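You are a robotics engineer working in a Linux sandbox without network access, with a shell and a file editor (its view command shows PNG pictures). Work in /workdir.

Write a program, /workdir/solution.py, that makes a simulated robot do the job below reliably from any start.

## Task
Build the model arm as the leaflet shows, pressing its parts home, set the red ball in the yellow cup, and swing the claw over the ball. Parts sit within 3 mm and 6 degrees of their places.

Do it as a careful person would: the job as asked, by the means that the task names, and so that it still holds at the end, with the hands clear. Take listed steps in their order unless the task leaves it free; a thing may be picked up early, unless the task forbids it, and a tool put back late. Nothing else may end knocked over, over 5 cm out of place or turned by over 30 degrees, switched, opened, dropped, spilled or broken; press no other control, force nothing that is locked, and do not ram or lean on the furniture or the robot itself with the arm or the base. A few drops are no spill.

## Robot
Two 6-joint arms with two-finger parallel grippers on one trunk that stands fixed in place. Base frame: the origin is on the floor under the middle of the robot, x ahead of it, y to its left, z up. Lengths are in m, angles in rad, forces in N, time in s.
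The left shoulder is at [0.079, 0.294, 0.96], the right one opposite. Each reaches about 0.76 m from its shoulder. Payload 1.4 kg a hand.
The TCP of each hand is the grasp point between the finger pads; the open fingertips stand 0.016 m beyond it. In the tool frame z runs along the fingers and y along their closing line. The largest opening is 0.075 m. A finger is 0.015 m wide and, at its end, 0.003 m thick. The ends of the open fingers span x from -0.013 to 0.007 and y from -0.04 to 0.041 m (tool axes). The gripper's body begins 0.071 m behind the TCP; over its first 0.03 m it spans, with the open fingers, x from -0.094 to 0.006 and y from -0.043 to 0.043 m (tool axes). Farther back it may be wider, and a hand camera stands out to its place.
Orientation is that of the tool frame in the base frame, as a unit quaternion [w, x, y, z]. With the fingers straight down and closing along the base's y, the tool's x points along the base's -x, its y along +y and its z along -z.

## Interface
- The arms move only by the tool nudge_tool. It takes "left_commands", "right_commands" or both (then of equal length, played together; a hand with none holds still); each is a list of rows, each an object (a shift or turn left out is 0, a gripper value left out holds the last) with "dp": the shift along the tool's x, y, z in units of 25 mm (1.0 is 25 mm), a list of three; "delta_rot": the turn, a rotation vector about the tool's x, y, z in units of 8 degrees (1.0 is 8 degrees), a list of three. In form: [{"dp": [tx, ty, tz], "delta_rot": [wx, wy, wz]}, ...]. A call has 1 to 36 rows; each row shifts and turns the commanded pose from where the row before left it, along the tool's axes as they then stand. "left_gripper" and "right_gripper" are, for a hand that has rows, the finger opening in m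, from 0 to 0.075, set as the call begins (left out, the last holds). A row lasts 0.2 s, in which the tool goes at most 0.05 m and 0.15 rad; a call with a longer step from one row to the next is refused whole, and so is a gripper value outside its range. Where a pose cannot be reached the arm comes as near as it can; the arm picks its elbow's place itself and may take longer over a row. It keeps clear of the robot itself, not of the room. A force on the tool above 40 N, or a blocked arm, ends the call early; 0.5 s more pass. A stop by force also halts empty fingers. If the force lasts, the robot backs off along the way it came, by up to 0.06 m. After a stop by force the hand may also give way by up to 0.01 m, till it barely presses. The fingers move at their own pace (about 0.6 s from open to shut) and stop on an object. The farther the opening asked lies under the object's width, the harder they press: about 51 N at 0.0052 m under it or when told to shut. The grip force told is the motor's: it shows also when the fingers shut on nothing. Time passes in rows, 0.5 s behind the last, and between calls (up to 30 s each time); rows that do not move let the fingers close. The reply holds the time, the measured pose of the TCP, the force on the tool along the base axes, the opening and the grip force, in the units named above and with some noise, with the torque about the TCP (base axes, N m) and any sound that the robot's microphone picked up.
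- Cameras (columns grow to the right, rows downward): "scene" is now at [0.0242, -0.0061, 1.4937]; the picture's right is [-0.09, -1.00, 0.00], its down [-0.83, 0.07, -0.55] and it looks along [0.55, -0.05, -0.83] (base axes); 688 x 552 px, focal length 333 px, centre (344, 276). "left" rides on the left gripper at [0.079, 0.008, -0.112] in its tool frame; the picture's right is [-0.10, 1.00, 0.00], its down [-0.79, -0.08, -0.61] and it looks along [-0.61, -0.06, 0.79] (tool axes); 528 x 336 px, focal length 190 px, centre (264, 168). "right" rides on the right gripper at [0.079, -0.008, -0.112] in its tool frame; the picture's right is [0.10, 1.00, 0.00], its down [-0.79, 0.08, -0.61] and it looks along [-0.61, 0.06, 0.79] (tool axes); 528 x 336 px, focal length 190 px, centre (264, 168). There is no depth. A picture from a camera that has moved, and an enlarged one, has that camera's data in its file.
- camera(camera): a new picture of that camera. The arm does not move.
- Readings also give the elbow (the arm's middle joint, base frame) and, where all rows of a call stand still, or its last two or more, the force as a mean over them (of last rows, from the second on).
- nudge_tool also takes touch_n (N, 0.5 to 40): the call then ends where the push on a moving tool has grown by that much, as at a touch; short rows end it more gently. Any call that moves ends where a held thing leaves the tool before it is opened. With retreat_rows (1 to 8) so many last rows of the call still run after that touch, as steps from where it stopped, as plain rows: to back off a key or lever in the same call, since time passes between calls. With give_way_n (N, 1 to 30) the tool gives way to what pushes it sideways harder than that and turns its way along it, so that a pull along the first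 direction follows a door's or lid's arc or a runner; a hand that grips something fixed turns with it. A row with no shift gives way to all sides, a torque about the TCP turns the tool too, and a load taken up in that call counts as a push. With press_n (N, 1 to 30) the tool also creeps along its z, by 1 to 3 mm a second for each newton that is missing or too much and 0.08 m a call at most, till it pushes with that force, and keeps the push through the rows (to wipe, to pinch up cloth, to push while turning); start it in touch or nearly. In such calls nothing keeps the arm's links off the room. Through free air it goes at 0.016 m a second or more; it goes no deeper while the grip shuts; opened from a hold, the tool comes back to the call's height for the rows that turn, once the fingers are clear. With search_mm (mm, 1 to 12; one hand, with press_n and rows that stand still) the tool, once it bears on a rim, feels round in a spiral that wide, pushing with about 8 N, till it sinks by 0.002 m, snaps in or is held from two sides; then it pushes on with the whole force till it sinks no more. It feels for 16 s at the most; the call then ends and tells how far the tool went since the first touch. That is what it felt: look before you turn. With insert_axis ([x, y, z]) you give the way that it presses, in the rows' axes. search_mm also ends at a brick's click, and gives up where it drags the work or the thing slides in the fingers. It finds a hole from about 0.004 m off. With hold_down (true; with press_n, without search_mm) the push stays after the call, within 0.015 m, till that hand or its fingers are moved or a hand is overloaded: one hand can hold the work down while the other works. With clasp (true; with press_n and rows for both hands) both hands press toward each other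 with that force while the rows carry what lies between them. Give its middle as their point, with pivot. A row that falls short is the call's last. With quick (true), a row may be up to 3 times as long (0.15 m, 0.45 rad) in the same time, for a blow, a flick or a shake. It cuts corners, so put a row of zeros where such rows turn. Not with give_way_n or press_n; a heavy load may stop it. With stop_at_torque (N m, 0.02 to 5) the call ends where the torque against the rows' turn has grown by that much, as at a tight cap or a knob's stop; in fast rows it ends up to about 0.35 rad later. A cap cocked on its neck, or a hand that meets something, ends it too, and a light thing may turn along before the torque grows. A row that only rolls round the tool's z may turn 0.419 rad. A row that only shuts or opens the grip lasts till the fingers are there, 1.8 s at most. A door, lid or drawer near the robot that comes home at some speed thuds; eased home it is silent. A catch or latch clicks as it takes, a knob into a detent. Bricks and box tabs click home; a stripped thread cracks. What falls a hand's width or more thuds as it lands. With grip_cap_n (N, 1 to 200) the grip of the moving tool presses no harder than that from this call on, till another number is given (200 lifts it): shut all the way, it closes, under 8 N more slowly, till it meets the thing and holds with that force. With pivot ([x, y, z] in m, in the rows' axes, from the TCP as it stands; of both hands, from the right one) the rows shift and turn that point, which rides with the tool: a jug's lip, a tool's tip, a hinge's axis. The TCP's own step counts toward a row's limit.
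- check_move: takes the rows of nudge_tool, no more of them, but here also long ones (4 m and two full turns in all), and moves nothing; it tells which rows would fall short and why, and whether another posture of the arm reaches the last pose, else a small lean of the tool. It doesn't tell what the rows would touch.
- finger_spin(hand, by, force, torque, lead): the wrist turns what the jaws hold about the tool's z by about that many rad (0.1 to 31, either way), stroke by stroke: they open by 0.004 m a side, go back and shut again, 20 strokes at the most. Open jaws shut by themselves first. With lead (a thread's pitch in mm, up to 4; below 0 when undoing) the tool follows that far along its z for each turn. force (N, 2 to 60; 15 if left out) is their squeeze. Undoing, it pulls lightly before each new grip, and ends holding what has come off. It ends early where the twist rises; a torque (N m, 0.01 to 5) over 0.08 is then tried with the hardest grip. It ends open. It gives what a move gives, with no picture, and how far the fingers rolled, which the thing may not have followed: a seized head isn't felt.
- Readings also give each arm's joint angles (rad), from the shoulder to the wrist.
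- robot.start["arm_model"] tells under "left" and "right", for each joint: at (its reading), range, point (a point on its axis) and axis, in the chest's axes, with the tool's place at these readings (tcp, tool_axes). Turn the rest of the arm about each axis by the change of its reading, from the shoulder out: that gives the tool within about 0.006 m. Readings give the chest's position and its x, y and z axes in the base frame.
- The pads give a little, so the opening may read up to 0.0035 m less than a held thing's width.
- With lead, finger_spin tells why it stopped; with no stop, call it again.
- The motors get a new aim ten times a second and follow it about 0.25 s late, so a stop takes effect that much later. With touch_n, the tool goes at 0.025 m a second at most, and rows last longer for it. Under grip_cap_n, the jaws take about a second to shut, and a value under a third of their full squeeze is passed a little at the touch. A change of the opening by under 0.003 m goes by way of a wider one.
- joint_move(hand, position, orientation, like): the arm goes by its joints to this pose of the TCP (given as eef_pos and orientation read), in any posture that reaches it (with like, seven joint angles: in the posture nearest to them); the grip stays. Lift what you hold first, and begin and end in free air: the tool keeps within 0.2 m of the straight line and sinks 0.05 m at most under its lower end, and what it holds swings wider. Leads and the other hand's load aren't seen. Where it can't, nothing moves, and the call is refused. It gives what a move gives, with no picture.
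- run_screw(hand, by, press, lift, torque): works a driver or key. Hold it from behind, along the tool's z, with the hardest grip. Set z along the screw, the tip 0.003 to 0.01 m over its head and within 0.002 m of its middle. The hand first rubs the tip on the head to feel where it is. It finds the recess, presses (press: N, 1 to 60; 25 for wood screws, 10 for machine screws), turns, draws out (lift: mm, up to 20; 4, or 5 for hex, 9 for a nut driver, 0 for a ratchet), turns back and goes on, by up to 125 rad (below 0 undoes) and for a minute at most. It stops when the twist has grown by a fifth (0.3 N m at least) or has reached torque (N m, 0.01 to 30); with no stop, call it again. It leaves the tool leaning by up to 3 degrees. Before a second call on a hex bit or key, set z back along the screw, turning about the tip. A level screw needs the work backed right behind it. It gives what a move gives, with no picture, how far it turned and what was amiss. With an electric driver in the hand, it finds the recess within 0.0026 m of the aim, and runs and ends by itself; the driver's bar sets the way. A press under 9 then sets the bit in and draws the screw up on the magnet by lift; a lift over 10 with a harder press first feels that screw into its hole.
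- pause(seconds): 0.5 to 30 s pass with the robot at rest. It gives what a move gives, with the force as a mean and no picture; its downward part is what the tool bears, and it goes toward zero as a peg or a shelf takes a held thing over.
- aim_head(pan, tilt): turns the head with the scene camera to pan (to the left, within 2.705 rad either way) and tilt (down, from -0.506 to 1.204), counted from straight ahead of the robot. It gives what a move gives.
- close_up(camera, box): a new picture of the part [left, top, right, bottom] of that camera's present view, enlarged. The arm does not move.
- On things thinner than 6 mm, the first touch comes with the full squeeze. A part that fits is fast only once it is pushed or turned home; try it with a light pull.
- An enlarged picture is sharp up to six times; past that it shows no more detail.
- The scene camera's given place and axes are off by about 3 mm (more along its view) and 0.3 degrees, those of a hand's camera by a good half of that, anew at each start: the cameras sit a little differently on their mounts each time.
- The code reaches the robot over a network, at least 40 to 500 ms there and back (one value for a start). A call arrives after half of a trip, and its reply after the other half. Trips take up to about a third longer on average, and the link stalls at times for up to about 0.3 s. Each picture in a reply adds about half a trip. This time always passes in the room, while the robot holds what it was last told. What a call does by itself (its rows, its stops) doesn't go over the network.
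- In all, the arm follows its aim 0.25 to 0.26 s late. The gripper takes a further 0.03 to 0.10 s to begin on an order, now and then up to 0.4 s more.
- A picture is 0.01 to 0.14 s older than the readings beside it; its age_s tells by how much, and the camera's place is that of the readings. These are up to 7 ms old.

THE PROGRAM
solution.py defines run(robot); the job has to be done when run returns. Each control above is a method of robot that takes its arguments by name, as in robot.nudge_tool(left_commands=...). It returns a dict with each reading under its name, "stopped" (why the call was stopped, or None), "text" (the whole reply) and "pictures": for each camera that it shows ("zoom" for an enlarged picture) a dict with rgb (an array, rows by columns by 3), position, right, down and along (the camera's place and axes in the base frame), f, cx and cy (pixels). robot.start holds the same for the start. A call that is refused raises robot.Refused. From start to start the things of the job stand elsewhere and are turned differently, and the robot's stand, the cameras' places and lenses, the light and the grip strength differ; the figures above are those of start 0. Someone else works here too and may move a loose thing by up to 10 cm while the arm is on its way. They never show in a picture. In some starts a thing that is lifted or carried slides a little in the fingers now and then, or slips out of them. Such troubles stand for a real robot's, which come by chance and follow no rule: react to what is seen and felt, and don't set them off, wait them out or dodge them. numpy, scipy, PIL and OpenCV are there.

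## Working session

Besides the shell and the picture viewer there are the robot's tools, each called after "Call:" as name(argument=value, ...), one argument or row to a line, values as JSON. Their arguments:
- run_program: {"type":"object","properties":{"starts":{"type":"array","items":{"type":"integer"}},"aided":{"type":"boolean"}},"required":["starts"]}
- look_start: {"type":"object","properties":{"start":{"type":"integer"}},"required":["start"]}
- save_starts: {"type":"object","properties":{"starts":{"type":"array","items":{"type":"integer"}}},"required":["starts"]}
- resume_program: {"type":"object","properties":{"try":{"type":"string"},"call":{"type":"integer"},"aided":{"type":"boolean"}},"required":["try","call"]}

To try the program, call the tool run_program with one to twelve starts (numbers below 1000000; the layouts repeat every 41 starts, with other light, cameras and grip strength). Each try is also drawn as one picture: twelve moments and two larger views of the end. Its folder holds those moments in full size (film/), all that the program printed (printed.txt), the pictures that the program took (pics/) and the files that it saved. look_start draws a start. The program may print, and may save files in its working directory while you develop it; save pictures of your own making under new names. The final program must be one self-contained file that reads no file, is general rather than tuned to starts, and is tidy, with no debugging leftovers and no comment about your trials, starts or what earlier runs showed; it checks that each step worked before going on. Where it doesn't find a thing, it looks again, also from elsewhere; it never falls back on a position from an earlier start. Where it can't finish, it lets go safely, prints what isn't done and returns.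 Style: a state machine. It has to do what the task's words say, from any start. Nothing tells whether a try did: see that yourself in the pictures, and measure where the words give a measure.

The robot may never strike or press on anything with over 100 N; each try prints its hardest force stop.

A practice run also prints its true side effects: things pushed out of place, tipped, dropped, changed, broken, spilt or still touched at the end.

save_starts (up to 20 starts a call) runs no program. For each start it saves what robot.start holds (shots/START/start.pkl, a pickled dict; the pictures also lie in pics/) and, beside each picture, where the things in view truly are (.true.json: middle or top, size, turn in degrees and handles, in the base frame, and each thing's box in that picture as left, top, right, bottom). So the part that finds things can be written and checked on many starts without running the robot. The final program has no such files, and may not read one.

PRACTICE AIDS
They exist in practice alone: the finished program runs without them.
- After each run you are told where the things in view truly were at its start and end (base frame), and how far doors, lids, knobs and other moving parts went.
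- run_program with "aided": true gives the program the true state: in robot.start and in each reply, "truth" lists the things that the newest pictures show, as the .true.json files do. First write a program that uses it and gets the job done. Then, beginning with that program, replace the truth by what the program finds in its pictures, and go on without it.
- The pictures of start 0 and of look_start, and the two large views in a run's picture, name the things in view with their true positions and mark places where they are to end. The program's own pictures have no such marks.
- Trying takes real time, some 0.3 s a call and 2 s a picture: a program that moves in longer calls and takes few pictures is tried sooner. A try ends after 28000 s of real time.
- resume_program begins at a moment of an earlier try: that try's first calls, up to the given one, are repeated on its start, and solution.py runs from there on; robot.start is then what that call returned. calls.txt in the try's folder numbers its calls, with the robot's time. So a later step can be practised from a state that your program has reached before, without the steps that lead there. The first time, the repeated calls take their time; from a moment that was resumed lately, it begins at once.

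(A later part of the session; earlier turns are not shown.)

```bash
cd /workdir; ps aux | grep -c t_survey; cat /tmp/s1.txt | tail -40; wc -l src/*.py; cat dev/ed.py
```

```text
2
022_start0 27s missing [] BAD [] tt 55.1 3 []
020_start1 43s missing [] BAD [] tt 55.1 3 ['gree 0.51']
    88 src/a_geometry.py
   189 src/b_shapes.py
   319 src/c_parts.py
   306 src/d_vision.py
    78 src/e_kinematics.py
   257 src/f_arm.py
    82 src/g_world.py
   327 src/h_survey.py
   222 src/i_plan.py
   418 src/j_skills.py
   336 src/k_routes.py
   150 src/l_job.py
  2772 total
def sub(path, old, new):
    s=open(path).read(); assert s.count(old)==1,(path,old[:80],s.count(old))
    open(path,'w').write(s.replace(old,new))
def between_(path, start, end, new):
    s=open(path).read(); assert s.count(start)==1,(start,s.count(start)); i=s.index(start); j=s.index(end,i+1) if end else len(s)
    open(path,'w').write(s[:i]+new+s[j:])
```

```bash
cd /workdir; cat src/j_skills.py src/l_job.py
```

```text
# ---------------------------------------------------------------------------------------------
# What a hand can do
# ---------------------------------------------------------------------------------------------

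PARKED = np.array([-1.02, 0.31, 1.51, 1.33, 1.57, -1.02])
ROUGH = np.r_[1.3 * MM, 1.3 * MM, 1.3 * MM, 2.5 * DEG, 2.5 * DEG, 2.5 * DEG]
FINE = np.r_[0.55 * MM, 0.55 * MM, 0.1 * MM, 1.8 * DEG, 1.8 * DEG, 1.0 * DEG]
SLIDES = list(itertools.product(np.array([0, -6, 6, -13, 13, -21, 21, -30, 30]) * DEG, (0, -5 * MM, 5 * MM),
                                (0, 5 * MM, 10 * MM)))
SWING_SLACK = 0.5 * DEG
FEELERS = np.array([(0, 0, 0), (0, 0, 0), (1, 0, 0), (-1, 0, 0), (0, 1, 0), (0, -1, 0)]) * 1.5 * MM


def locate(view, bodies, others, centre, scatter):
    """The fit of bodies whose place in a picture is uncertain by scatter."""
    lever, prior = centre - view.eye, np.linalg.inv(scatter)
    fit = Fit([view], bodies, others, centre, prior, (12, 7, 4, 3))
    if fit.match < 0.7:
        blur = 3.5 * np.sqrt(np.linalg.eigvalsh(scatter[:3, :3])[-1]) / norm(lever)
        turn = search_turn(view, bodies, others, np.clip(blur, 2.5 * DEG, 9 * DEG))
        second = Fit([view], bodies, others, centre, prior, (20, 12, 7, 4, 3), np.r_[np.cross(turn, lever), turn])
        fit = second if second.match > fit.match + 0.02 else fit
    return fit


def around(point, radius):
    return point + radius * np.array([EX, -EX, EY, -EY])


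class Hand(Arm):
    """An arm that sees and handles the things of a world."""

    def __init__(self, robot, hand, world):
        super().__init__(robot, hand)
        self.world, self.partner = world, None
        self.parked, self.gape = False, 0.075
        self.grasp, self.first_grip, self.load_match, self.seat_error = None, None, 1.0, np.eye(4)

    def other_arm(self):
        other = self.partner
        return [] if other.parked else other.bodies(other.q, other.opening) + ([other.held] if other.load else [])

    def blinds(self):
        """What of the robot can hide things from this hand's camera."""
        return gripper(self.T, self.opening, FINGER)[:3] + [body for body in self.other_arm() if body.name not in KINDS]

    def travel(self, goal, opening=None):
        self.parked = False
        q = self.attainable(self.chain.solve(goal)[0]) if goal.ndim == 2 else goal
        self.follow(way(self, q, self.world.scene(extra=self.other_arm())), opening)

    def park(self):
        if not self.parked:
            self.travel(PARKED)
            self.jump(PARKED)
            self.parked = True

    def first_free(self, poses, opening):
        """The first of some poses that is within reach and clear of things, or else the last."""
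        scene = self.world.scene()
        return next((T for T in poses if self.chain.solve(T)[1] > 0.04 and scene.hand_clearance(T, opening) > 8 * MM),
                    poses[-1])

    def look(self, points, margin):
        """A picture from the hand, enlarged to show the points."""
        camera, middle = self.camera, points.mean(0)
        camera.T = self.T @ self.mount
        pixels = np.clip(camera.project(points), 0, camera.size)
        margin += 2 * np.sqrt(np.trace(self.scatter(middle)[:3, :3]))
        margin *= camera.f / norm(middle - camera.eye)
        size = np.clip(((np.ptp(pixels, axis=0) + 2 * margin) / camera.size).max(), 1 / 3, 0.85) * camera.size
        corner = np.clip((pixels.min(0) + pixels.max(0) - size) / 2, 0, camera.size - size)
        return self.picture(np.r_[corner, corner + size])

    def find_self(self, view, bodies, centre):
        """Correct where the hand is taken to be, by known bodies in its picture."""
        bodies = [body for body in bodies if body.name != "leaflet"]
        others = [body for body in self.world.bodies() if body not in bodies] + ([self.held] if self.load else [])
        scatter = self.scatter(centre)
        fit = locate(view, bodies, others + self.blinds(), centre, scatter)
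        surprise = fit.step @ np.linalg.solve(scatter + np.linalg.inv(spread(2, 1)), fit.step)
        if fit.match < 0.3 or surprise > 30:
            self.forget()
            raise Trouble(f"the {self.hand} camera does not show things where they were seen")
        self.correct(inverse(fit.motion) @ self.T, centre, np.linalg.inv(fit.information))
        view.T = self.T @ self.mount

    def find_part(self, part, known=False):
        """Look at a loose part and its surroundings, and correct its pose: little, if it is known from close by."""
        view = self.look(skin(part), 30 * MM)
        self.find_self(view, self.world.bodies(), part.middle)
        others = self.blinds() + self.world.bodies(part)
        fit = Fit([view], [part], others, part.middle, spread((1.2, 1.2, 0.7), (0.7, 0.7, 1.2)), (12, 7, 4, 3))
        if not known or fit.match < 0.42:
            free = locate(view, [part], others, part.middle, np.linalg.inv(spread((3, 3, 1), (1.5, 1.5, 4))))
            fit = free if free.match > fit.match + 0.03 or (free.count > 100 and free.match > 0.7) else fit
        if fit.match < 0.42 or norm(fit.step[:3]) > 10 * MM:
            self.world.loose.remove(part)
            self.world.refuted.append(part.middle)
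            raise Trouble(f"the {part.name} is not where it was seen")
        part.T = fit.motion @ part.T

    def find_load(self, view):
        """Correct how the load lies in the fingers. That it has slid, and more so turned, needs good evidence."""
        T, others = self.T, self.blinds() + self.world.bodies()

        def fitted(grip, shift, turn, start=np.zeros(6)):
            held = self.load.at(T @ grip)
            fit = Fit([view], [held], others, T[:3, 3], spread((shift, 2, shift), (1, turn, 1), T[:3, :3]),
                      (12, 7, 4, 3), np.r_[T[:3, :3] @ start[:3], T[:3, :3] @ start[3:]])
            return fit.match, inverse(T) @ fit.motion @ held.T

        match, self.grip = fitted(self.first_grip, 1.3, 1.5, gap(np.eye(4), self.grip @ inverse(self.first_grip)))
        needed, before = match + 0.14, self.grip
        for turn, x, z in SLIDES if match < min(0.6, self.load_match - 0.1) else ():
            if needed + abs(turn) < 0.95:
                slid, grip = fitted(pose((x, 0, z), rot(EY * turn)) @ before, 4, 3)
                if slid > max(needed + abs(turn), 0.45):
                    match, needed, self.grip, self.first_grip = slid, slid - abs(turn) + 0.03, grip, grip
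        self.load_match = match
        if match < 0.25:
            raise Trouble(f"the {self.load.name} does not show in the {self.hand} hand")

    def look_at_load(self, place=None):
        """A picture of the load near the fingers, and of a place; the grip is corrected by it."""
        if self.has_lost_load():
            raise Trouble(f"the {self.load.name} has left the {self.hand} hand")
        points = skin(self.held)
        points = np.r_[points[np.linalg.norm(points - self.T[:3, 3], axis=1) < 0.075], around(self.T[:3, 3], 0.02)]
        view = self.look(points if place is None else np.r_[points, around(place, 0.035)], 15 * MM)
        self.find_load(view)
        return view

    def find_model(self, view, centre):
        """Correct the hand's pose and the turntable's angle by a picture of the model."""
        world = self.world
        tower, axis = world.tower(), world.model["turntable"].T[:3, 3]
        self.find_self(view, [body for body in world.model.values() if body not in tower[1:]], centre)
        others = [body for body in world.bodies() if body not in tower] + ([self.held] if self.load else [])
        fit = Fit([view], tower, others + self.blinds(), axis, spread(0.01, (0.01, 0.01, 3)), (24, 12, 7, 4, 3))
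        if fit.match > 0.3:
            world.turn_tower(fit.motion)

    def find_seat(self, step):
        """Look at the load over its seat, and give the pose of that seat."""
        world = self.world
        seat, parent = world.seat(step), world.model[step.parent]
        view = self.look_at_load(seat[:3, 3])
        self.find_model(view, seat[:3, 3])
        if parent in world.tower():
            fit = Fit([view], [parent], self.blinds() + [self.held] + world.bodies(parent), seat[:3, 3],
                      spread(1.5, (0.5, 0.5, 0.7)), (12, 7, 4, 3))
            if fit.count > 40 and fit.match < 0.3:
                raise Trouble(f"the {step.parent} does not show where it was")
            self.seat_error = fit.motion if fit.count > 40 else self.seat_error
        seat = self.seat_error @ world.seat(step)
        if len(KINDS[step.kind].turns) > 1:
            seat = seat @ flat_pose(0, 0, 0, yaw_of(inverse(seat) @ self.held.T))
        return seat

    def shut_on(self, part, grasp):
        """The fingers centre and square the part; along the pads it stays as they found it."""
        off = gap(np.eye(4), inverse(part.T @ grasp.T) @ self.T) * (1, 0, 1, 0, 1, 0)
        if norm(off[:3]) > 8 * MM:
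            raise Trouble(f"the {self.hand} hand stays {norm(off[:3]) / MM:.0f} mm short of the {part.name}")
        self.play([self.aim], 0.0)
        if not -6 * MM < self.opening - grasp.width < 4 * MM:
            raise Trouble(f"the {self.hand} fingers shut to {self.opening / MM:.0f} mm on the {part.name}")
        self.load, self.grasp, self.load_match = part, grasp, 1.0
        self.grip = self.first_grip = inverse(grasp.T @ pose(off[:3], rot(off[3:])))

    def sees_load(self):
        return self.load_match >= 0.25

    def has_lost_load(self):
        return self.load is not None and self.opening < self.grasp.width - 7 * MM

    def let_go(self, gape):
        self.relax(rows=2)
        self.play([self.aim], gape)
        self.load, self.gape = None, gape

    def pick(self, part, hold):
        tool = inverse(part.T) @ hold.T
        self.gape = hold.gape
        self.travel(self.first_free([outer(hold.T, share) for share in (2.2, 1.6, 1.0)], hold.gape), hold.gape)
        self.find_part(part)
        for share, within in ((0.6, ROUGH * (1.3, 1.3, 3, 1, 1, 1)), (0.0, ROUGH)):
            self.go(outer(part.T @ tool, share), 0.008 + 0.012 * share)
            self.find_part(part, known=True)
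            self.trim(outer(part.T @ tool, share), within)
        self.shut_on(part, hold.grasp)
        self.world.loose.remove(part)
        self.world.carried.append(part)
        up = raised(self.T, 12 * MM)
        above = self.first_free([raised(up, 0.03), raised(up, 0.015), outer(up, 0.6)], self.opening)
        self.follow(np.r_[self.line(up, 0.004), self.line(above, 0.012, up)])
        self.look_at_load()

    def hover(self, T, least, target=None):
        """Carry the load to above a pose of the tool, and a little aside if it would hide a target from there."""
        def shows(tool):
            self.camera.T = tool @ self.mount
            blinds = gripper(tool, self.opening, FINGER)[:3] + [self.load.at(tool @ self.grip)]
            return len(Outline(self.camera, [target], blinds)) > 90

        poses = [raised(T, least + more) for more in (0.03, 0.018, 0.008, 0)]
        if target and not shows(poses[0]):
            aside = [tool @ pose(EY * side) for tool in poses[:2] for side in (0.03, -0.03, 0.045, -0.045)]
            poses = list(filter(shows, aside)) + poses
        self.travel(self.first_free(poses, self.opening))

    def lay_down(self, hold):
        part, place = self.load, hold.part[:3, 3]
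        self.hover(hold.T, 12 * MM)
        for height in (7 * MM, 0.0):
            self.find_self(self.look_at_load(place), self.world.bodies(), place)
            goal = raised(hold.T @ inverse(self.grip @ hold.grasp.T), height)
            self.go(goal, 0.006)
            self.trim(goal, ROUGH * (2, 2, 1, 1, 1, 2), 2)
        self.press(raised(self.T, -1.5 * MM), place, 1.0)
        part.T = shifted(hold.part, (self.T[:3, 3] - goal[:3, 3]) * (1, 1, 0))
        self.let_go(hold.gape)
        self.world.carried.remove(part)
        self.world.loose.append(part)
        self.go(outer(self.T))
        self.find_part(part)

    def take_over(self, give, take):
        """Take the load out of the other hand."""
        giver = self.partner
        giver.travel(give.T)
        giver.look_at_load()
        part, self.gape = giver.load, take.gape
        part.T = giver.held.T
        self.travel(backed(part.T @ take.grasp.T, 0.06), take.gape)
        scatter = self.scatter(part.middle) + giver.scatter(part.middle) + np.linalg.inv(spread(2, 1))
        for back in (0.04, 0.018, 0.0, 0.0):
            view = self.look(skin(part), 20 * MM + 2 * np.sqrt(scatter[0, 0]))
            fit = locate(view, [part], self.blinds(), part.middle, scatter)
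            if fit.match < 0.35:
                raise Trouble(f"the {part.name} does not show in the other hand")
            part.T = fit.motion @ part.T
            scatter = np.linalg.inv(spread(2, 1.2)) + (scatter if fit.match < 0.6 else np.linalg.inv(fit.information))
            goal = backed(part.T @ take.grasp.T, back)
            if norm(gap(self.T, goal)[:3]) > 6 * MM:
                self.go(goal, 0.008)
            if back < 0.03:
                self.trim(goal, ROUGH, 2)
            if norm(gap(self.T, goal)[:3]) > 12 * MM:
                raise Trouble(f"the {self.hand} hand is held up on its way to the {part.name}")
        self.shut_on(part, take.grasp)
        giver.let_go(give.gape)
        giver.go(backed(giver.T, 0.05), 0.008)
        giver.park()
        self.look_at_load()

    def align(self, step, feeler):
        """Hover with the holes of the load over their pegs; gives the pose of the seat."""
        within = FINE * (1, 1, 1, 1, 1, 8 if len(KINDS[step.kind].turns) > 1 else 1)
        for _ in range(5):
            seat = shifted(self.find_seat(step), feeler)
            goal, local = raised(seat, step.travel) @ inverse(self.grip), self.grip[:3, 3]
            far = self.held.T[2, 3] > seat[2, 3] + step.travel + 10 * MM or norm(gap(self.T, goal)[3:]) > 6 * DEG
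            if far:
                self.go(self.chain.forward(self.dropped(self.chain.solve(goal)[0], local,
                                                        seat[2, 3] + step.travel + 6 * MM)), 0.008)
            elif self.line_up(goal, local, within) < 1.5 * MM:
                break
        return seat

    def height_over(self, seat):
        return self.held.T[2, 3] - seat[2, 3]

    def has_snapped(self):
        return "snap" in self.reply["text"]

    def find_pegs(self, step, seat):
        """Let the load down, and wiggle it if it stands on its pegs. Tells if they have gone into its holes."""
        landing = self.dropped(self.q, self.grip[:3, 3], seat[2, 3] + step.travel - 2 * MM)
        entry = raised(seat, step.travel - 4 * MM) @ inverse(self.grip)
        for force, radius in ((1.0, 0), (3.0, 0), (3.0, 1.2 * MM), (3.0, 2.4 * MM)):
            if radius:
                self.wiggle(entry, seat[:3, 3], min(force, step.force), radius)
            else:
                self.lean(landing, seat[:3, 3], min(force, step.force))
            if self.has_snapped() or self.height_over(seat) < max(step.travel - 4.5 * MM, 3 * MM):
                return True
        return False

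    def press_home(self, step, seat):
        """Press the load down its pegs, ever harder. Tells if it snapped in, or came down all the way."""
        force = 2.0
        while force <= step.force and not self.has_snapped():
            before = self.height_over(seat)
            self.press(raised(seat, max(before - 5 * MM, 0)) @ inverse(self.grip), seat[:3, 3], force)
            force += 2.0 * (before - self.height_over(seat) < 1.5 * MM)
        return self.has_snapped() or (not step.snaps and self.height_over(seat) < 1.5 * MM)

    def grip_higher(self, gape):
        """Take a load that is on its pegs anew, if the fingertips may be what keeps it from going down."""
        held = self.held
        if lowest(FINGER, self.T) < held.T[2, 3] + 5 * MM:
            self.play([self.aim], gape)
            self.go(raised(self.T, 3 * MM), 0.004)
            self.play([self.aim], 0.0)
            self.grip = self.first_grip = inverse(self.T) @ held.T

    def is_fast(self):
        """Try the load with a light pull."""
        self.relax()
        before = self.T[2, 3]
        self.go(raised(self.T, 7 * MM), 0.004)
        return self.T[2, 3] - before < 2.5 * MM

    def fit_part(self, step, hold):
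        """Press the load home on its seat, feeling round it if it stands on its pegs."""
        self.seat_error = np.eye(4)
        self.hover(hold.T, step.travel + 12 * MM, self.world.model[step.parent])
        for feeler in FEELERS:
            seat = self.align(step, feeler)
            if self.find_pegs(step, seat) and self.press_home(step, seat):
                break
            self.relax()
            seat = self.find_seat(step)
            off = norm(gap(seat, self.held.T)[:3])
            if off < 2.2 * MM and not step.snaps:
                break
            if off < 4.5 * MM:
                self.grip_higher(hold.gape)
                if self.press_home(step, seat) or (step.snaps and self.is_fast()):
                    break
            self.go(raised(self.T, step.travel + 6 * MM - self.height_over(seat)), 0.005)
        else:
            raise Trouble(f"the {step.name} does not go home")
        part = self.load
        self.let_go(hold.gape)
        self.world.carried.remove(part)
        part.T = self.world.seat(step)
        self.world.model[step.name] = part
        self.go(outer(self.T), 0.008)

    def inspect(self, step):
        """Look at a part that has been let go. One that stands proud of its seat counts as loose again."""
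        world, part = self.world, self.world.model[step.name]
        view = self.look(skin(part)[np.linalg.norm(skin(part) - self.T[:3, 3], axis=1) < 0.15], 25 * MM)
        self.find_model(view, part.middle)
        fits = [Fit([view], [part], self.blinds() + world.bodies(part), part.T[:3, 3], spread((2, 2, 4), 2),
                    (12, 7, 4, 3), np.r_[EZ * lift * MM, 0, 0, 0]) for lift in (0, 5, 10)]
        fit = max(fits, key=lambda fit: fit.match + 0.12 * (fit is fits[0]))
        if fit.match < 0.25:
            raise Trouble(f"the {step.name} does not show on its seat")
        if fit.step[2] > 3.5 * MM and not step.snaps:
            part.T = fit.motion @ part.T
            world.loose.append(world.model.pop(step.name))
            raise Trouble(f"the {step.name} stands {fit.step[2] / MM:.0f} mm above its seat")

    def push_boom(self, hold, end):
        """Straddle the boom with open fingers and push it round to an angle."""
        world, boom = self.world, self.world.model["boom"]

        def straddling(angle, aside=0.0):
            return world.imagined(swing=angle).model["boom"].T @ pose(EY * aside) @ hold.grasp.T

        def check():
            view = self.look(around(apply(boom.T, (0.1, 0, 0)), 0.07), 20 * MM)
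            self.find_model(view, self.T[:3, 3])
            self.find_self(view, list(world.model.values()), self.T[:3, 3])

        self.gape, play = hold.gape, (hold.gape - hold.grasp.width) / 2
        self.travel(self.first_free([outer(hold.T, share) for share in (1.6, 1.0)], hold.gape), hold.gape)
        for share in (0.5, 0.0):
            check()
            self.go(outer(straddling(world.swing()), share), 0.008)
        lead, side = -2 * MM, 0
        for _ in range(16):
            check()
            now = world.swing()
            if abs(end - now) < SWING_SLACK:
                break
            lead = lead + 0.1 * abs(end - now) if side == np.sign(end - now) and abs(end - now) < 3 * DEG else -2 * MM
            side = np.sign(end - now)
            goal = now + np.clip(end - now, -14 * DEG, 14 * DEG)
            poses = [straddling(angle, side * (play + min(lead, 6 * MM)))
                     for angle in np.linspace(now, goal, int(abs(goal - now) / (2 * DEG)) + 2)]
            self.follow(self.chain.solve(np.array(poses))[0])
            world.turn_tower(world.imagined(swing=goal).model["boom"].T @ inverse(boom.T))
        self.go(straddling(world.swing()), 0.004)
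        self.go(outer(straddling(world.swing())), 0.008)

    def look_over(self, spot, roll):
        """Search the desk round a spot for what is missing, from close by and with the hand rolled by an angle."""
        heading = rot(EZ * np.arctan2(*(spot - self.chain.points[0])[1::-1]))
        poses = [pose(spot + heading @ (-back, 0, 0.21), heading @ rot(EY * (np.pi - tilt * DEG)) @ rot(EZ * roll))
                 for back, tilt in ((0.0, 0), (0.03, 5), (0.06, 15), (0.1, 25))]
        scene = self.world.scene()
        poses = [T for T in poses if self.chain.solve(T)[1] > 0.06 and scene.hand_clearance(T, 0.075) > 0.025]
        if poses:
            self.partner.park()
            self.travel(poses[0], 0.075)
            self.find_self(self.look(around(spot, 0.15), 0.0), self.world.bodies(), spot)
            region = spot[[0, 0, 1, 1]] + (-0.17, 0.17, -0.17, 0.17)
            views = [self.picture(box) for box in tiles(self.camera, region, self.world.floor)]
            Finder(views, self.world, region, self.blinds()).find_missing()

    def withdraw(self):
        """Get clear of whatever the hand was at."""
        if self.has_lost_load():
            self.world.carried.remove(self.load)
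            self.load = None
        if self.parked:
            return
        if not self.load:
            self.relax(max(self.gape, self.opening), 4)
        ways = [raised(self.T, 0.035), raised(self.T, 0.015)] if self.load else [outer(self.T), backed(self.T, 0.03)]
        for T in ways:
            if self.chain.solve(T)[1] > -0.05:
                return self.go(T, 0.008)
# ---------------------------------------------------------------------------------------------
# The job, as a state machine
# ---------------------------------------------------------------------------------------------

class Job:
    """Each state is a method that does its work and gives the next state."""

    MOST_TROUBLES, MOST_MOVES = 8, 24

    def __init__(self, robot):
        self.robot, self.world = robot, World()
        self.hands = [Hand(robot, side, self.world) for side in ("left", "right")]
        for hand, partner in zip(self.hands, self.hands[::-1]):
            hand.partner = partner
        self.part, self.route, self.step = None, None, None
        self.misgivings, self.troubles, self.moves, self.searches, self.sought = {}, 0, 0, 0, []

    def run(self):
        state = State.BEGIN
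        while state is not State.DONE:
            try:
                state = getattr(self, state.name.lower())()
            except (Trouble, self.robot.Refused) as trouble:
                print(f"Trouble: {trouble}.")
                self.troubles += 1
                state = State.RECOVER if self.troubles <= self.MOST_TROUBLES else State.GIVE_UP

    def hand_for(self, hold):
        hold.arm.partner.park()
        return hold.arm

    def look_at_desk(self):
        for hand in self.hands:
            hand.park()
        view = View(self.robot.camera(camera="scene")["pictures"]["scene"])
        views = [View(self.robot.close_up(camera="scene", box=box.tolist())["pictures"]["zoom"])
                 for box in tiles(view, DESK, self.world.floor)]
        Finder(views, self.world, DESK).survey()

    def missing_parts(self):
        return [name for name in self.world.missing() if KINDS[name].holds]

    def begin(self):
        for hand in self.hands:
            hand.jump(PARKED)
            hand.parked = True
        self.robot.aim_head(pan=-0.04, tilt=0.98)
        return State.SURVEY

    def survey(self):
        self.look_at_desk()
        return State.SEARCH if set(self.missing_parts()) - set(self.sought) else State.CHOOSE

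    def search(self):
        """Look for missing parts with the hands: over the board, over the base and beyond their ends."""
        world, self.sought = self.world, self.missing_parts()
        plates = [body.middle for body in world.bodies() if body.name in PLATES]
        middle, along = np.mean(plates, axis=0), unit(plates[0] - plates[-1] + 1e-6 * EY)
        roll = (0.0, 1.2, -1.2)[self.searches % 3]
        self.searches += 1
        for way_along in (0.06, 0.28, -0.16, -0.38, 0.5):
            spot = np.r_[(middle + way_along * along)[:2], world.floor]
            free = [hand for hand in self.hands if not hand.load]
            if self.missing_parts():
                min(free, key=lambda hand: norm(hand.chain.points[0] - spot)).look_over(spot, roll)
        return State.CHOOSE

    def choose(self):
        world, self.moves = self.world, self.moves + 1
        if self.moves > self.MOST_MOVES:
            return State.GIVE_UP
        if not world.to_do():
            self.route = swing_route(world, self.hands, 0.0, self.misgivings)
            return State.SWING if abs(world.swing()) > SWING_SLACK else State.VERIFY
        self.step = world.to_do()[0]
        if not any(body.name == self.step.kind for body in world.loose + world.carried):
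            self.sought, world.refuted, world.least_score = [], [], 0.4
            raise Trouble(f"the {self.step.name} is not to be found")
        self.part, self.route = next_route(world, self.hands, self.misgivings)
        if not self.route.state:
            raise Trouble(f"there is no way to bring the {self.step.name} to its place")
        return self.route.state

    def pick(self):
        self.hand_for(*self.route.holds).pick(self.part, *self.route.holds)
        return State.CHOOSE

    def stage(self):
        self.hand_for(*self.route.holds).lay_down(*self.route.holds)
        return State.CHOOSE

    def hand_over(self):
        give, take = self.route.holds
        self.hand_for(give).partner.take_over(give, take)
        return State.CHOOSE

    def mount(self):
        self.hand_for(*self.route.holds).fit_part(self.step, *self.route.holds)
        return State.INSPECT

    def inspect(self):
        self.route.holds[0].arm.inspect(self.step)
        print(f"The {self.step.name} is in place.")
        self.misgivings, self.troubles, self.moves, self.world.least_score = {}, 0, 0, 0.5
        return State.CHOOSE

    def swing(self):
        if not self.route.state:
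            raise Trouble("there is no way to swing the claw")
        self.hand_for(self.route.holds[0]).push_boom(self.route.holds[0], self.route.angle)
        return State.CHOOSE

    def verify(self):
        """With the hands clear, see from the head that all is in place and that the claw is over the ball."""
        self.look_at_desk()
        if self.world.to_do() or abs(self.world.swing()) > 2 * SWING_SLACK:
            return State.CHOOSE
        print(f"The model is built, and the claw stands {abs(self.world.swing()) / DEG:.1f} degrees off the cup.")
        for name in self.world.unseen:
            print(f"Not confirmed: the {name} does not show on its seat.")
        return State.DONE

    def recover(self):
        for hold in self.route.holds if self.route else ():
            grasp = hold.arm.grasp if hold.grasp.taken else hold.grasp
            for key in ((hold.arm, grasp), (hold.arm, grasp.width)):
                self.misgivings[key] = self.misgivings.get(key, 0) + 1.0
        self.route = None
        for hand in self.hands:
            hand.withdraw()
        return State.SURVEY

    def give_up(self):
        """Put down what is held, draw the hands back and tell what is left."""
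        for hand in self.hands:
            with contextlib.suppress(Trouble, self.robot.Refused):
                hand.withdraw()
            with contextlib.suppress(Trouble, self.robot.Refused):
                if hand.load:
                    router = Router(self.world, self.hands, hand.load, self.step, {})
                    for hold in router.from_hand(hand, router.anywhere).holds:
                        hand.lay_down(hold)
            with contextlib.suppress(Trouble, self.robot.Refused):
                hand.park()
        print("Not done: " + ", ".join([step.name for step in self.world.to_do()] + ["swinging the claw"]) + ".")
        return State.DONE


def run(robot):
    Job(robot).run()
```

```bash
cd /workdir; cat src/g_world.py src/h_survey.py
```

```text
# ---------------------------------------------------------------------------------------------
# What is known of the desk
# ---------------------------------------------------------------------------------------------

DESK, CELL = (0.24, 0.76, -0.66, 0.44), 4 * MM
DESK_GRID = np.stack(np.meshgrid(np.arange(*DESK[:2], CELL), np.arange(*DESK[2:], CELL), indexing="ij"), -1)
PLATES = {"board": (np.array([0.195, 0.1]), 0.0), "base": (np.array([0.15, 0.08]), 16 * MM)}


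def desk_cells(points):
    """Rows and columns of points in a map of the desk."""
    return np.rint((points[..., :2] - DESK_GRID[0, 0]) / CELL).astype(np.int32)


def paint(chart, points, value):
    """Fill the hull of some points in a map of the desk."""
    return cv2.fillConvexPoly(chart, cv2.convexHull(desk_cells(points)[:, ::-1].copy()), value)


def rim(plate, margin):
    """The corners of the board or the base, with a margin."""
    x, y = PLATES[plate.name][0] + margin
    return apply(plate.T, np.c_[rectangle(-x, x, -y, y), np.zeros(4)])


class World:
    """The desk's height, the things that lie loose on it, and the model as far as it is built."""

    def __init__(self):
        self.floor, self.least_score = 0.74, 0.5
        self.loose, self.carried, self.clutter = [], [], []
        self.model, self.unseen, self.refuted = {}, [], []
        self.bare = np.zeros(DESK_GRID.shape[:2], bool)

    def missing(self):
        """The kinds of the things that are not accounted for, large ones first."""
        names = ["leaflet", "board"] + [step.kind for step in STEPS]
        for body in self.loose + self.carried + list(self.model.values())[2:]:
            names.remove(body.name)
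        return sorted(names, key=list(KINDS).index)

    def bodies(self, without=None):
        return [body for body in self.loose + list(self.model.values()) if body is not without]

    def scene(self, without=None, extra=()):
        return Scene(self.bodies(without) + self.clutter + list(extra), self.floor)

    def tower(self):
        """The turntable and all that turns with it."""
        names = ["turntable"]
        for step in STEPS:
            if step.parent in names and step.name in self.model:
                names.append(step.name)
        return [self.model[name] for name in names]

    def swing(self):
        """The angle from the cup to the claw, about the turntable's axis."""
        return yaw_of(inverse(self.model["base"].T) @ self.model["turntable"].T)

    def turn_tower(self, motion):
        for body in self.tower():
            body.T = motion @ body.T

    def move_model(self, motion):
        for body in self.model.values():
            body.T = motion @ body.T

    def seat(self, step):
        return self.model[step.parent].T @ step.seat

    def to_do(self):
        return [step for step in STEPS if step.name not in self.model]

    def imagined(self, steps=(), swing=None):
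        """A copy of the world with more parts on the model, or with the claw swung elsewhere."""
        world = copy.copy(self)
        world.model = {name: body.at(body.T) for name, body in self.model.items()}
        for step in steps:
            world.model[step.name] = Body(step.kind, KINDS[step.kind].shape, world.seat(step))
        if swing is not None:
            world.turn_tower(twist(np.r_[0, 0, 0, EZ * (swing - self.swing())], self.model["turntable"].T[:3, 3]))
        return world
# ---------------------------------------------------------------------------------------------
# Finding things on the desk
# ---------------------------------------------------------------------------------------------

PLAINER = {"ball": 0.2, "cup": 0.12, "board": 0.15, "leaflet": 0.12}


def tiles(view, region, floor):
    """Boxes of a view whose enlargements together show a region (x0, x1, y0, y1) of the desk."""
    corners = np.array(list(itertools.product(region[:2], region[2:], (floor, floor + 0.06))))
    low, high = np.clip([view.project(corners).min(0) - 8, view.project(corners).max(0) + 8], 0, view.size)
    size = view.size / np.clip(norm(corners.mean(0) - view.eye) / view.f / (0.55 * MM), 1, 6)
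    counts = np.maximum(np.ceil((high - low - 8) / (size - 2)).astype(int), 1)
    low = np.minimum(low, view.size - size)
    return [np.r_[corner, corner + size] for corner in itertools.product(*map(np.linspace, low, high - size, counts))]


def level_view(views, floor, region, pixel=0.5 * MM):
    """Pictures from one eye, redrawn as one that looks straight down on a region."""
    eye = views[0].eye
    size = (int((region[3] - region[2]) / pixel), int((region[1] - region[0]) / pixel))
    level = View({"rgb": np.zeros((*size[::-1], 3)), "position": eye, "right": -EY, "down": -EX, "along": -EZ,
                  "f": (eye[2] - floor) / pixel,
                  "cx": (region[3] - eye[1]) / pixel, "cy": (region[1] - eye[0]) / pixel})
    for view in views:
        lenses = [np.array([[v.f, 0, v.centre[0]], [0, v.f, v.centre[1]], [0, 0, 1]]) for v in (level, view)]
        warp = lenses[0] @ level.T[:3, :3].T @ view.T[:3, :3] @ np.linalg.inv(lenses[1])
        covered = cv2.warpPerspective(np.ones(view.rgb.shape[:2], np.uint8), warp, size, flags=cv2.INTER_NEAREST) > 0
        level.rgb[covered] = cv2.warpPerspective(view.rgb, warp, size, flags=cv2.INTER_CUBIC,
                                                 borderMode=cv2.BORDER_REPLICATE)[covered]
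    return level


def template(kind, rest, eye):
    """Edge samples of a resting shape that show from about the direction of eye."""
    bearing = int(np.rint(np.arctan2(eye[1], eye[0]) / (20 * DEG))) % 18
    slope = int(np.rint(np.arctan2(norm(eye[:2]), eye[2]) / (20 * DEG)))
    key = (rest.tobytes(), bearing, slope)
    if key not in kind.outlines:
        turn = rot(EZ * bearing * 20 * DEG) @ rot(EY * slope * 20 * DEG)
        view = View({"rgb": np.zeros((1, 1, 3)), "position": 0.9 * turn[:, 2], "right": turn[:, 1],
                     "down": turn[:, 0], "along": -turn[:, 2], "f": 1500, "cx": 0, "cy": 0})
        outline = Outline(view, [Body("", kind.shape, rest)], most=300, clip=False)
        total = np.cumsum(np.minimum(outline.weight, 0.5) - 0.22)
        some = np.searchsorted(total, (np.arange(90) + 0.5) / 90 * total[-1])
        kind.outlines[key] = (outline.points[some], outline.out[some], polarity_of(outline)[some])
    return kind.outlines[key]


def opened(mask, size):
    """A mask without its parts that are narrower than size."""
    return cv2.morphologyEx(mask.astype(np.uint8), cv2.MORPH_OPEN, np.ones((size, size)))


def mirrored(body):
    """The body turned by half a turn where it lies."""
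    return body.at(twist(np.r_[0, 0, 0, np.pi * EZ], body.middle) @ body.T)


def hanging_jaws(board):
    return [Body("jaw", KINDS["jaw"].shape, board.T @ seat) for seat in STAND_SEATS]


class Finder:
    """Looks for things of the kit in a level view of a region."""

    SHRINK, COARSE = 3, 6

    def __init__(self, views, world, region, blinds=()):
        self.world, self.region, self.blinds, self.tried = world, np.array(region), list(blinds), {}
        self.view = level_view(views, world.floor, self.region + (-0.05, 0.1, -0.08, 0.06))
        self.maps = EdgeMaps(self.view, self.SHRINK)
        some = np.mgrid[:self.view.size[0]:9, :self.view.size[1]:9].reshape(2, -1).T
        seen = self.view.rgb[some[:, 1], some[:, 0]]
        bare = seen.any(1) & (self.view.cast(world.bodies() + self.blinds, some)[1] == DESK_COLOUR).all(1)
        self.gain = log_colour(np.median(seen[bare], axis=0)) - log_colour(DESK_COLOUR)
        self.small = cv2.blur(self.view.rgb, (self.COARSE,) * 2)[::self.COARSE, ::self.COARSE].copy()
        self.oddness = np.abs(log_colour(self.small) - log_colour(cv2.medianBlur(self.small, 31))).max(2)

    def cells(self, points):
        """Rows and columns of points in the small picture."""
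        cells = np.rint(self.view.project(points) / self.COARSE).astype(int)
        return tuple(np.clip(cells[:, ::-1], 0, np.array(self.oddness.shape) - 1).T)

    def places(self, kind, rest):
        """Likely poses of a shape that rests in one way on the desk, with their scores."""
        view, shape, floor = self.view, kind.shape, self.world.floor
        pool = int(shape.radius / 0.06) + 1
        cell = pool * self.SHRINK * (view.eye[2] - floor) / view.f
        yaws = 1 if len(kind.turns) > 1 and rest[2, 2] ** 2 > 0.9 else int(2.2 * shape.radius / cell)
        turns = [rot(EZ * 2 * np.pi * i / yaws) for i in range(yaws)]
        if kind is KINDS["leaflet"]:
            turns = [turn for turn in turns if turn[0, 1] > 0.75]
        heights = apply(rest, shape.edges[:, :3])[:, 2] if len(shape.edges) else np.array([0.9, 1.1]) * shape.ball
        level = heights.mean()
        radius = int(np.clip(0.7 * (view.eye[2] - floor) / heights.std(), 10, 60))
        windows, stride, found = self.maps.windows(pool, radius), 2 * radius * cell, []
        for x, y in itertools.product(*(np.linspace(low, high, 2 * int((high - low) / stride) + 3)[1::2]
                                        for low, high in self.region.reshape(2, 2))):
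            foot, scores = np.array([x, y, floor]), []
            for turn in turns:
                points, out, polarity = template(kind, rest, (view.eye - foot) @ turn)
                points = points @ turn.T + foot
                pixels = view.project(points)
                normals = view.project(points + 1e-4 * out @ turn.T) - pixels
                scores.append(self.maps.scores(windows, pool, pixels, normals, polarity))
            best = np.max(scores, axis=0)
            for row, column in zip(*np.nonzero((best == cv2.dilate(best, np.ones((7, 7)))) & (best > 0.15))):
                pixel = view.project(foot + level * EZ) + (np.array([column, row]) - radius) * self.SHRINK * pool
                turn = turns[np.argmax([score[row, column] for score in scores])]
                found.append((best[row, column], pose(view.on_plane(pixel, floor + level) - level * EZ, turn) @ rest))
        return found

    def stands_out(self, shape, T):
        """How much a small shape at a pose differs in colour from what is round it."""
        cores = apply(T, [solid["middle"] for solid in shape.solids])
        return 0.3 + np.minimum(self.oddness[self.cells(cores)] / 0.4, 0.7).mean() if shape.radius < 0.06 else 1.0

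    def raised(self, body):
        """The body moved along the line of sight onto the board or the base, if it is seen on one."""
        sight = self.view.eye - body.middle
        for other, (half, top) in ((other, PLATES[other.name]) for other in self.world.bodies()
                                   if other.name in PLATES and body.name not in PLATES):
            lift = sight * (other.T[2, 3] + top - self.world.floor) / sight[2]
            if (np.abs(apply(inverse(other.T), body.middle + lift)[:2]) < half).all():
                return body.at(shifted(body.T, lift))
        return body

    def settle(self, body, others, rise=0.3):
        """Fit a body to the picture, letting it lean if that matches clearly better. Gives its score too."""
        big = body.shape.radius > 0.15
        reaches = (24, 16, 12, 9, 6, 4, 3) if body.shape.radius > 0.1 else (14, 9, 6, 4, 3)
        fit = Fit([self.view], [body], others, body.middle, spread((6, 6, rise), (0.1, 0.1, 6)), reaches)
        if 0.15 < fit.match < 0.8 and not big and len(KINDS[body.name].turns) == 1:
            leaning = Fit([self.view], [body], others, body.middle, spread((6, 6, 3), (8, 8, 8)),
                          (14, 12, 9, 6, 4, 3), fit.step)
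            fit = leaning if leaning.match > fit.match + 0.1 else fit
        body = body.at(fit.motion @ body.T)
        return fit.match * likeness(self.view, body, others, self.gain) ** 0.5 + PLAINER.get(body.name, 0), body

    def credit(self, body):
        """Less is believed of a find in front of the leaflet's drawings, or where a closer look showed none."""
        leaflets = [other for other in self.world.loose if other.name == "leaflet"]
        drawn = (self.view.cast(leaflets, self.view.project(skin(body)))[2] >= 0).mean()
        refuted = any(norm(body.middle - place) < 15 * MM for place in self.world.refuted)
        return (1 - 0.25 * drawn ** 2) * (0.72 if refuted else 1)

    def stand_evidence(self, board, known):
        """How well the stand of a board shows, or a jaw that hangs on it."""
        fit = Fit([self.view], [Body("stand", STAND, board.T)], known, board.middle,
                  spread((2, 2, 0.3), (0.1, 0.1, 0.5)), (6, 4, 3))
        return max(fit.match, *(self.settle(jaw, known + [board])[0] for jaw in hanging_jaws(board)))

    def search(self, name, rests, wanted=6, rise=0.3):
        """The body of a kind that matches best among those not yet known, with its score."""
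        kind, known = KINDS[name], self.world.bodies() + self.blinds
        blocks = [other for other in known if other.name not in PLATES]
        scene = Scene(blocks)
        for rest in rests:
            if (name, rest.tobytes()) not in self.tried:
                self.tried[name, rest.tobytes()] = [(score * self.stands_out(kind.shape, T), T)
                                                    for score, T in self.places(kind, rest)]
        places = sorted(itertools.chain(*(self.tried[name, rest.tobytes()] for rest in rests)), key=lambda p: -p[0])
        middles = np.array([apply(T, kind.shape.middle) for _, T in places]).reshape(-1, 3)
        hiding = self.view.cast(blocks + self.world.clutter, self.view.project(middles))[0]
        shows = hiding > np.linalg.norm(middles - self.view.eye, axis=1) - 0.02
        rough = []
        for score, T in itertools.islice(itertools.compress(places, shows), 60 * wanted):
            body = self.raised(Body(name, kind.shape, T))
            near = [other for _, other, there in rough if norm(there.middle - body.middle) < 25 * MM]
            if len(near) < 10 and all(np.abs((T - other) * (0.03, 0.03, 0.03, 1)).max() > 7 * MM for other in near):
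                free = name in PLATES or scene.leaves_room(body, 5 * MM)
                score *= (likeness(self.view, body, known, self.gain) ** 0.5 * self.credit(body)) if free else 0
                rough.append((score, T, body))
                if sum(entry[0] > 0.08 for entry in rough) > 4 * wanted:
                    break
        starts = [body for score, _, body in sorted(rough, key=lambda entry: -entry[0])[:wanted] if score > 0]
        if name == "jaw":
            starts = [jaw for other in known if other.name == "board" for jaw in hanging_jaws(other)] + starts
        best = (0.0, None)
        for body in starts:
            ways = [body, mirrored(body)] if name in ("base", "board", "controller") else [body]
            for score, found in (self.settle(way, known, rise) for way in ways):
                score *= self.credit(found) * (1 if name in PLATES else novelty(self.view, found, known))
                score += 0.5 * (self.stand_evidence(found, known) - 0.55) if name == "board" else 0
                if score > best[0] and (name in PLATES or scene.leaves_room(found, 3 * MM)):
                    best = (score, found)
            if best[0] > 0.66:
                break
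        return best

    def find(self, name, usual):
        """A body of a kind: clearly in its usual way of resting, or else in any, with growing effort."""
        rests = KINDS[name].rests
        least = self.world.least_score
        for wanted, enough in ((6, 0.55),) if usual else ((14, 0.56), (70, least), (70, least)):
            score, body = self.search(name, rests[:1] if usual else rests, wanted)
            if score >= enough and name not in ("orange", "blue", "green"):
                return body
            if score >= enough:
                evidence, body = self.named(body)
                if evidence > 0.4 or score > 0.58:
                    return body
                self.world.refuted.append(body.middle)
            elif enough == least:
                break
        return None

    def named(self, body):
        """A motor is told from the others, and its ends apart, by the colour of its hub."""
        known = self.world.bodies() + self.blinds
        taken = [other.name for other in known] + [load.name for load in self.world.carried]
        names = [name for name in (("orange",) if body.name == "orange" else ("blue", "green")) if name not in taken]
        ways = [self.settle(Body(name, KINDS[name].shape, T), known)[1]
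                for name in names for T in (body.T, mirrored(body).T)]
        return max(((hub_evidence(self.view, way, known), way) for way in ways), key=lambda pair: pair[0])

    def find_model(self):
        """Place the base with all that is on it, and read how the turntable stands."""
        world = self.world
        fixed = [body for body in world.model.values() if body not in world.tower()] if world.model else []
        fit = fixed and Fit([self.view], fixed, world.loose + world.tower(), fixed[0].middle,
                            spread((5, 5, 0.1), (0.05, 0.05, 3)), (14, 9, 6, 4, 3))
        if fit and fit.matches[0] > 0.55:
            world.move_model(fit.motion)
        else:
            model, world.model = world.model, {}
            score, base = self.search("base", KINDS["base"].rests, rise=0.3 if model else 10)
            world.model = model
            if score < 0.35:
                raise Trouble("the base is not to be seen")
            if model:
                world.move_model(base.T @ inverse(model["base"].T))
            else:
                world.floor = base.T[2, 3]
                world.model = {"base": base,
                               "turntable": Body("turntable", KINDS["turntable"].shape, base.T @ TURNTABLE_AXIS)}
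        tower, axis = world.tower(), world.model["turntable"].T[:3, 3]
        others = [body for body in world.bodies() if body not in tower]
        best, now = None, world.swing()
        for angle in [0] + sorted(np.arange(-45, 56, 10) - now / DEG, key=abs):
            fit = Fit([self.view], tower, others, axis, spread(0.05, (0.02, 0.02, 20)), (14, 9, 6, 4, 3, 3),
                      np.r_[0, 0, 0, EZ * angle * DEG])
            best = fit if best is None or fit.match > best.match else best
            if best.match > 0.8:
                break
        world.turn_tower(best.motion)

    def find_clutter(self):
        """Large dark things that are not of the kit, as blocks to keep clear of."""
        view, world, step = self.view, self.world, self.COARSE
        light = (log_colour(self.small) - log_colour(DESK_COLOUR) - self.gain).max(2)
        dark = opened((light < -0.6) & self.small.any(2), 4)
        rows, columns = np.nonzero(dark)
        known = view.cast(world.bodies(), np.c_[columns, rows] * float(step))[2] >= 0
        dark[rows[known], columns[known]] = 0
        dark = cv2.morphologyEx(opened(dark, 4), cv2.MORPH_CLOSE, np.ones((5, 5)))
        parts = Scene([body for body in world.loose if KINDS[body.name].holds])
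        world.clutter = []
        for contour in cv2.findContours(dark, cv2.RETR_EXTERNAL, cv2.CHAIN_APPROX_SIMPLE)[0]:
            if cv2.contourArea(contour) > 200:
                outline = cv2.approxPolyDP(cv2.convexHull(contour), 1, True)[:, 0] * step
                foot, shape = view.on_plane(outline, world.floor), Shape()
                shape.hull(np.r_[foot, foot + 0.035 * EZ] / MM, "black")
                block = Body("clutter", shape.done(), np.eye(4))
                if parts.clearance(block) > -5 * MM:
                    world.clutter.append(block)

    def find_bare_desk(self):
        """Map the plain stretches of the desk that adjoin the board and the base."""
        world = self.world
        light = log_colour(self.small) - log_colour(DESK_COLOUR) - self.gain
        plain = (np.abs(light).max(2) < 0.3) & (cv2.morphologyEx(light.mean(2), cv2.MORPH_GRADIENT, np.ones((3, 3))) < 0.1)
        points = np.c_[DESK_GRID.reshape(-1, 2), np.full(DESK_GRID[..., 0].size, world.floor)]
        plain = opened(plain[self.cells(points)].reshape(DESK_GRID.shape[:2]), 5)
        rims = np.concatenate([rim(body, 0.03) for body in world.bodies() if body.name in PLATES])
        plain[DESK_GRID[..., 0] < rims[:, 0].min() + 0.03] = 0
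        near = paint(np.zeros_like(plain), rims, 1)
        patches = cv2.connectedComponents(plain)[1]
        world.bare = np.isin(patches, patches[(near & plain) > 0])

    def sighting(self, body):
        """A known body as it shows now: as it was if it is hidden, and None if it is gone."""
        others = self.world.bodies(body)
        if colours(self.view, body, others)[2] < 0.6 or not self.view.inside(self.view.project(body.middle), 40):
            return body
        score, found = self.settle(body, others)
        return found if score > 0.38 else None

    def find_missing(self, ways=(True, False)):
        for usual in ways:
            if not usual and self.world.missing():
                self.maps.mute(Outline(self.view, self.world.bodies(), most=6000))
                self.tried = {}
            for name in self.world.missing():
                found = self.find(name if name in self.world.missing() else "blue", usual)
                self.world.loose += [found] if found else []

    def find_strays(self):
        """The parts that only sit on the model and do not show there. Those found elsewhere are loose again."""
        world, unseen = self.world, []
        for step in reversed(STEPS):
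            if step.name in world.model and not step.snaps and not self.sighting(world.model[step.name]):
                found = self.find(step.kind, False)
                if found:
                    del world.model[step.name]
                    world.loose.append(found)
                else:
                    unseen.append(step.name)
        return unseen

    def survey(self):
        """Check all that is known against the picture, and search for what is missing."""
        world = self.world
        world.clutter = []
        self.find_model()
        for body in list(world.loose):
            found = self.sighting(body)
            if found:
                body.T = found.T
            elif body.name != "leaflet":
                world.loose.remove(body)
        for usual in (True, False):
            self.find_missing([usual])
            self.find_clutter()
        self.find_bare_desk()
        world.unseen = self.find_strays()
```

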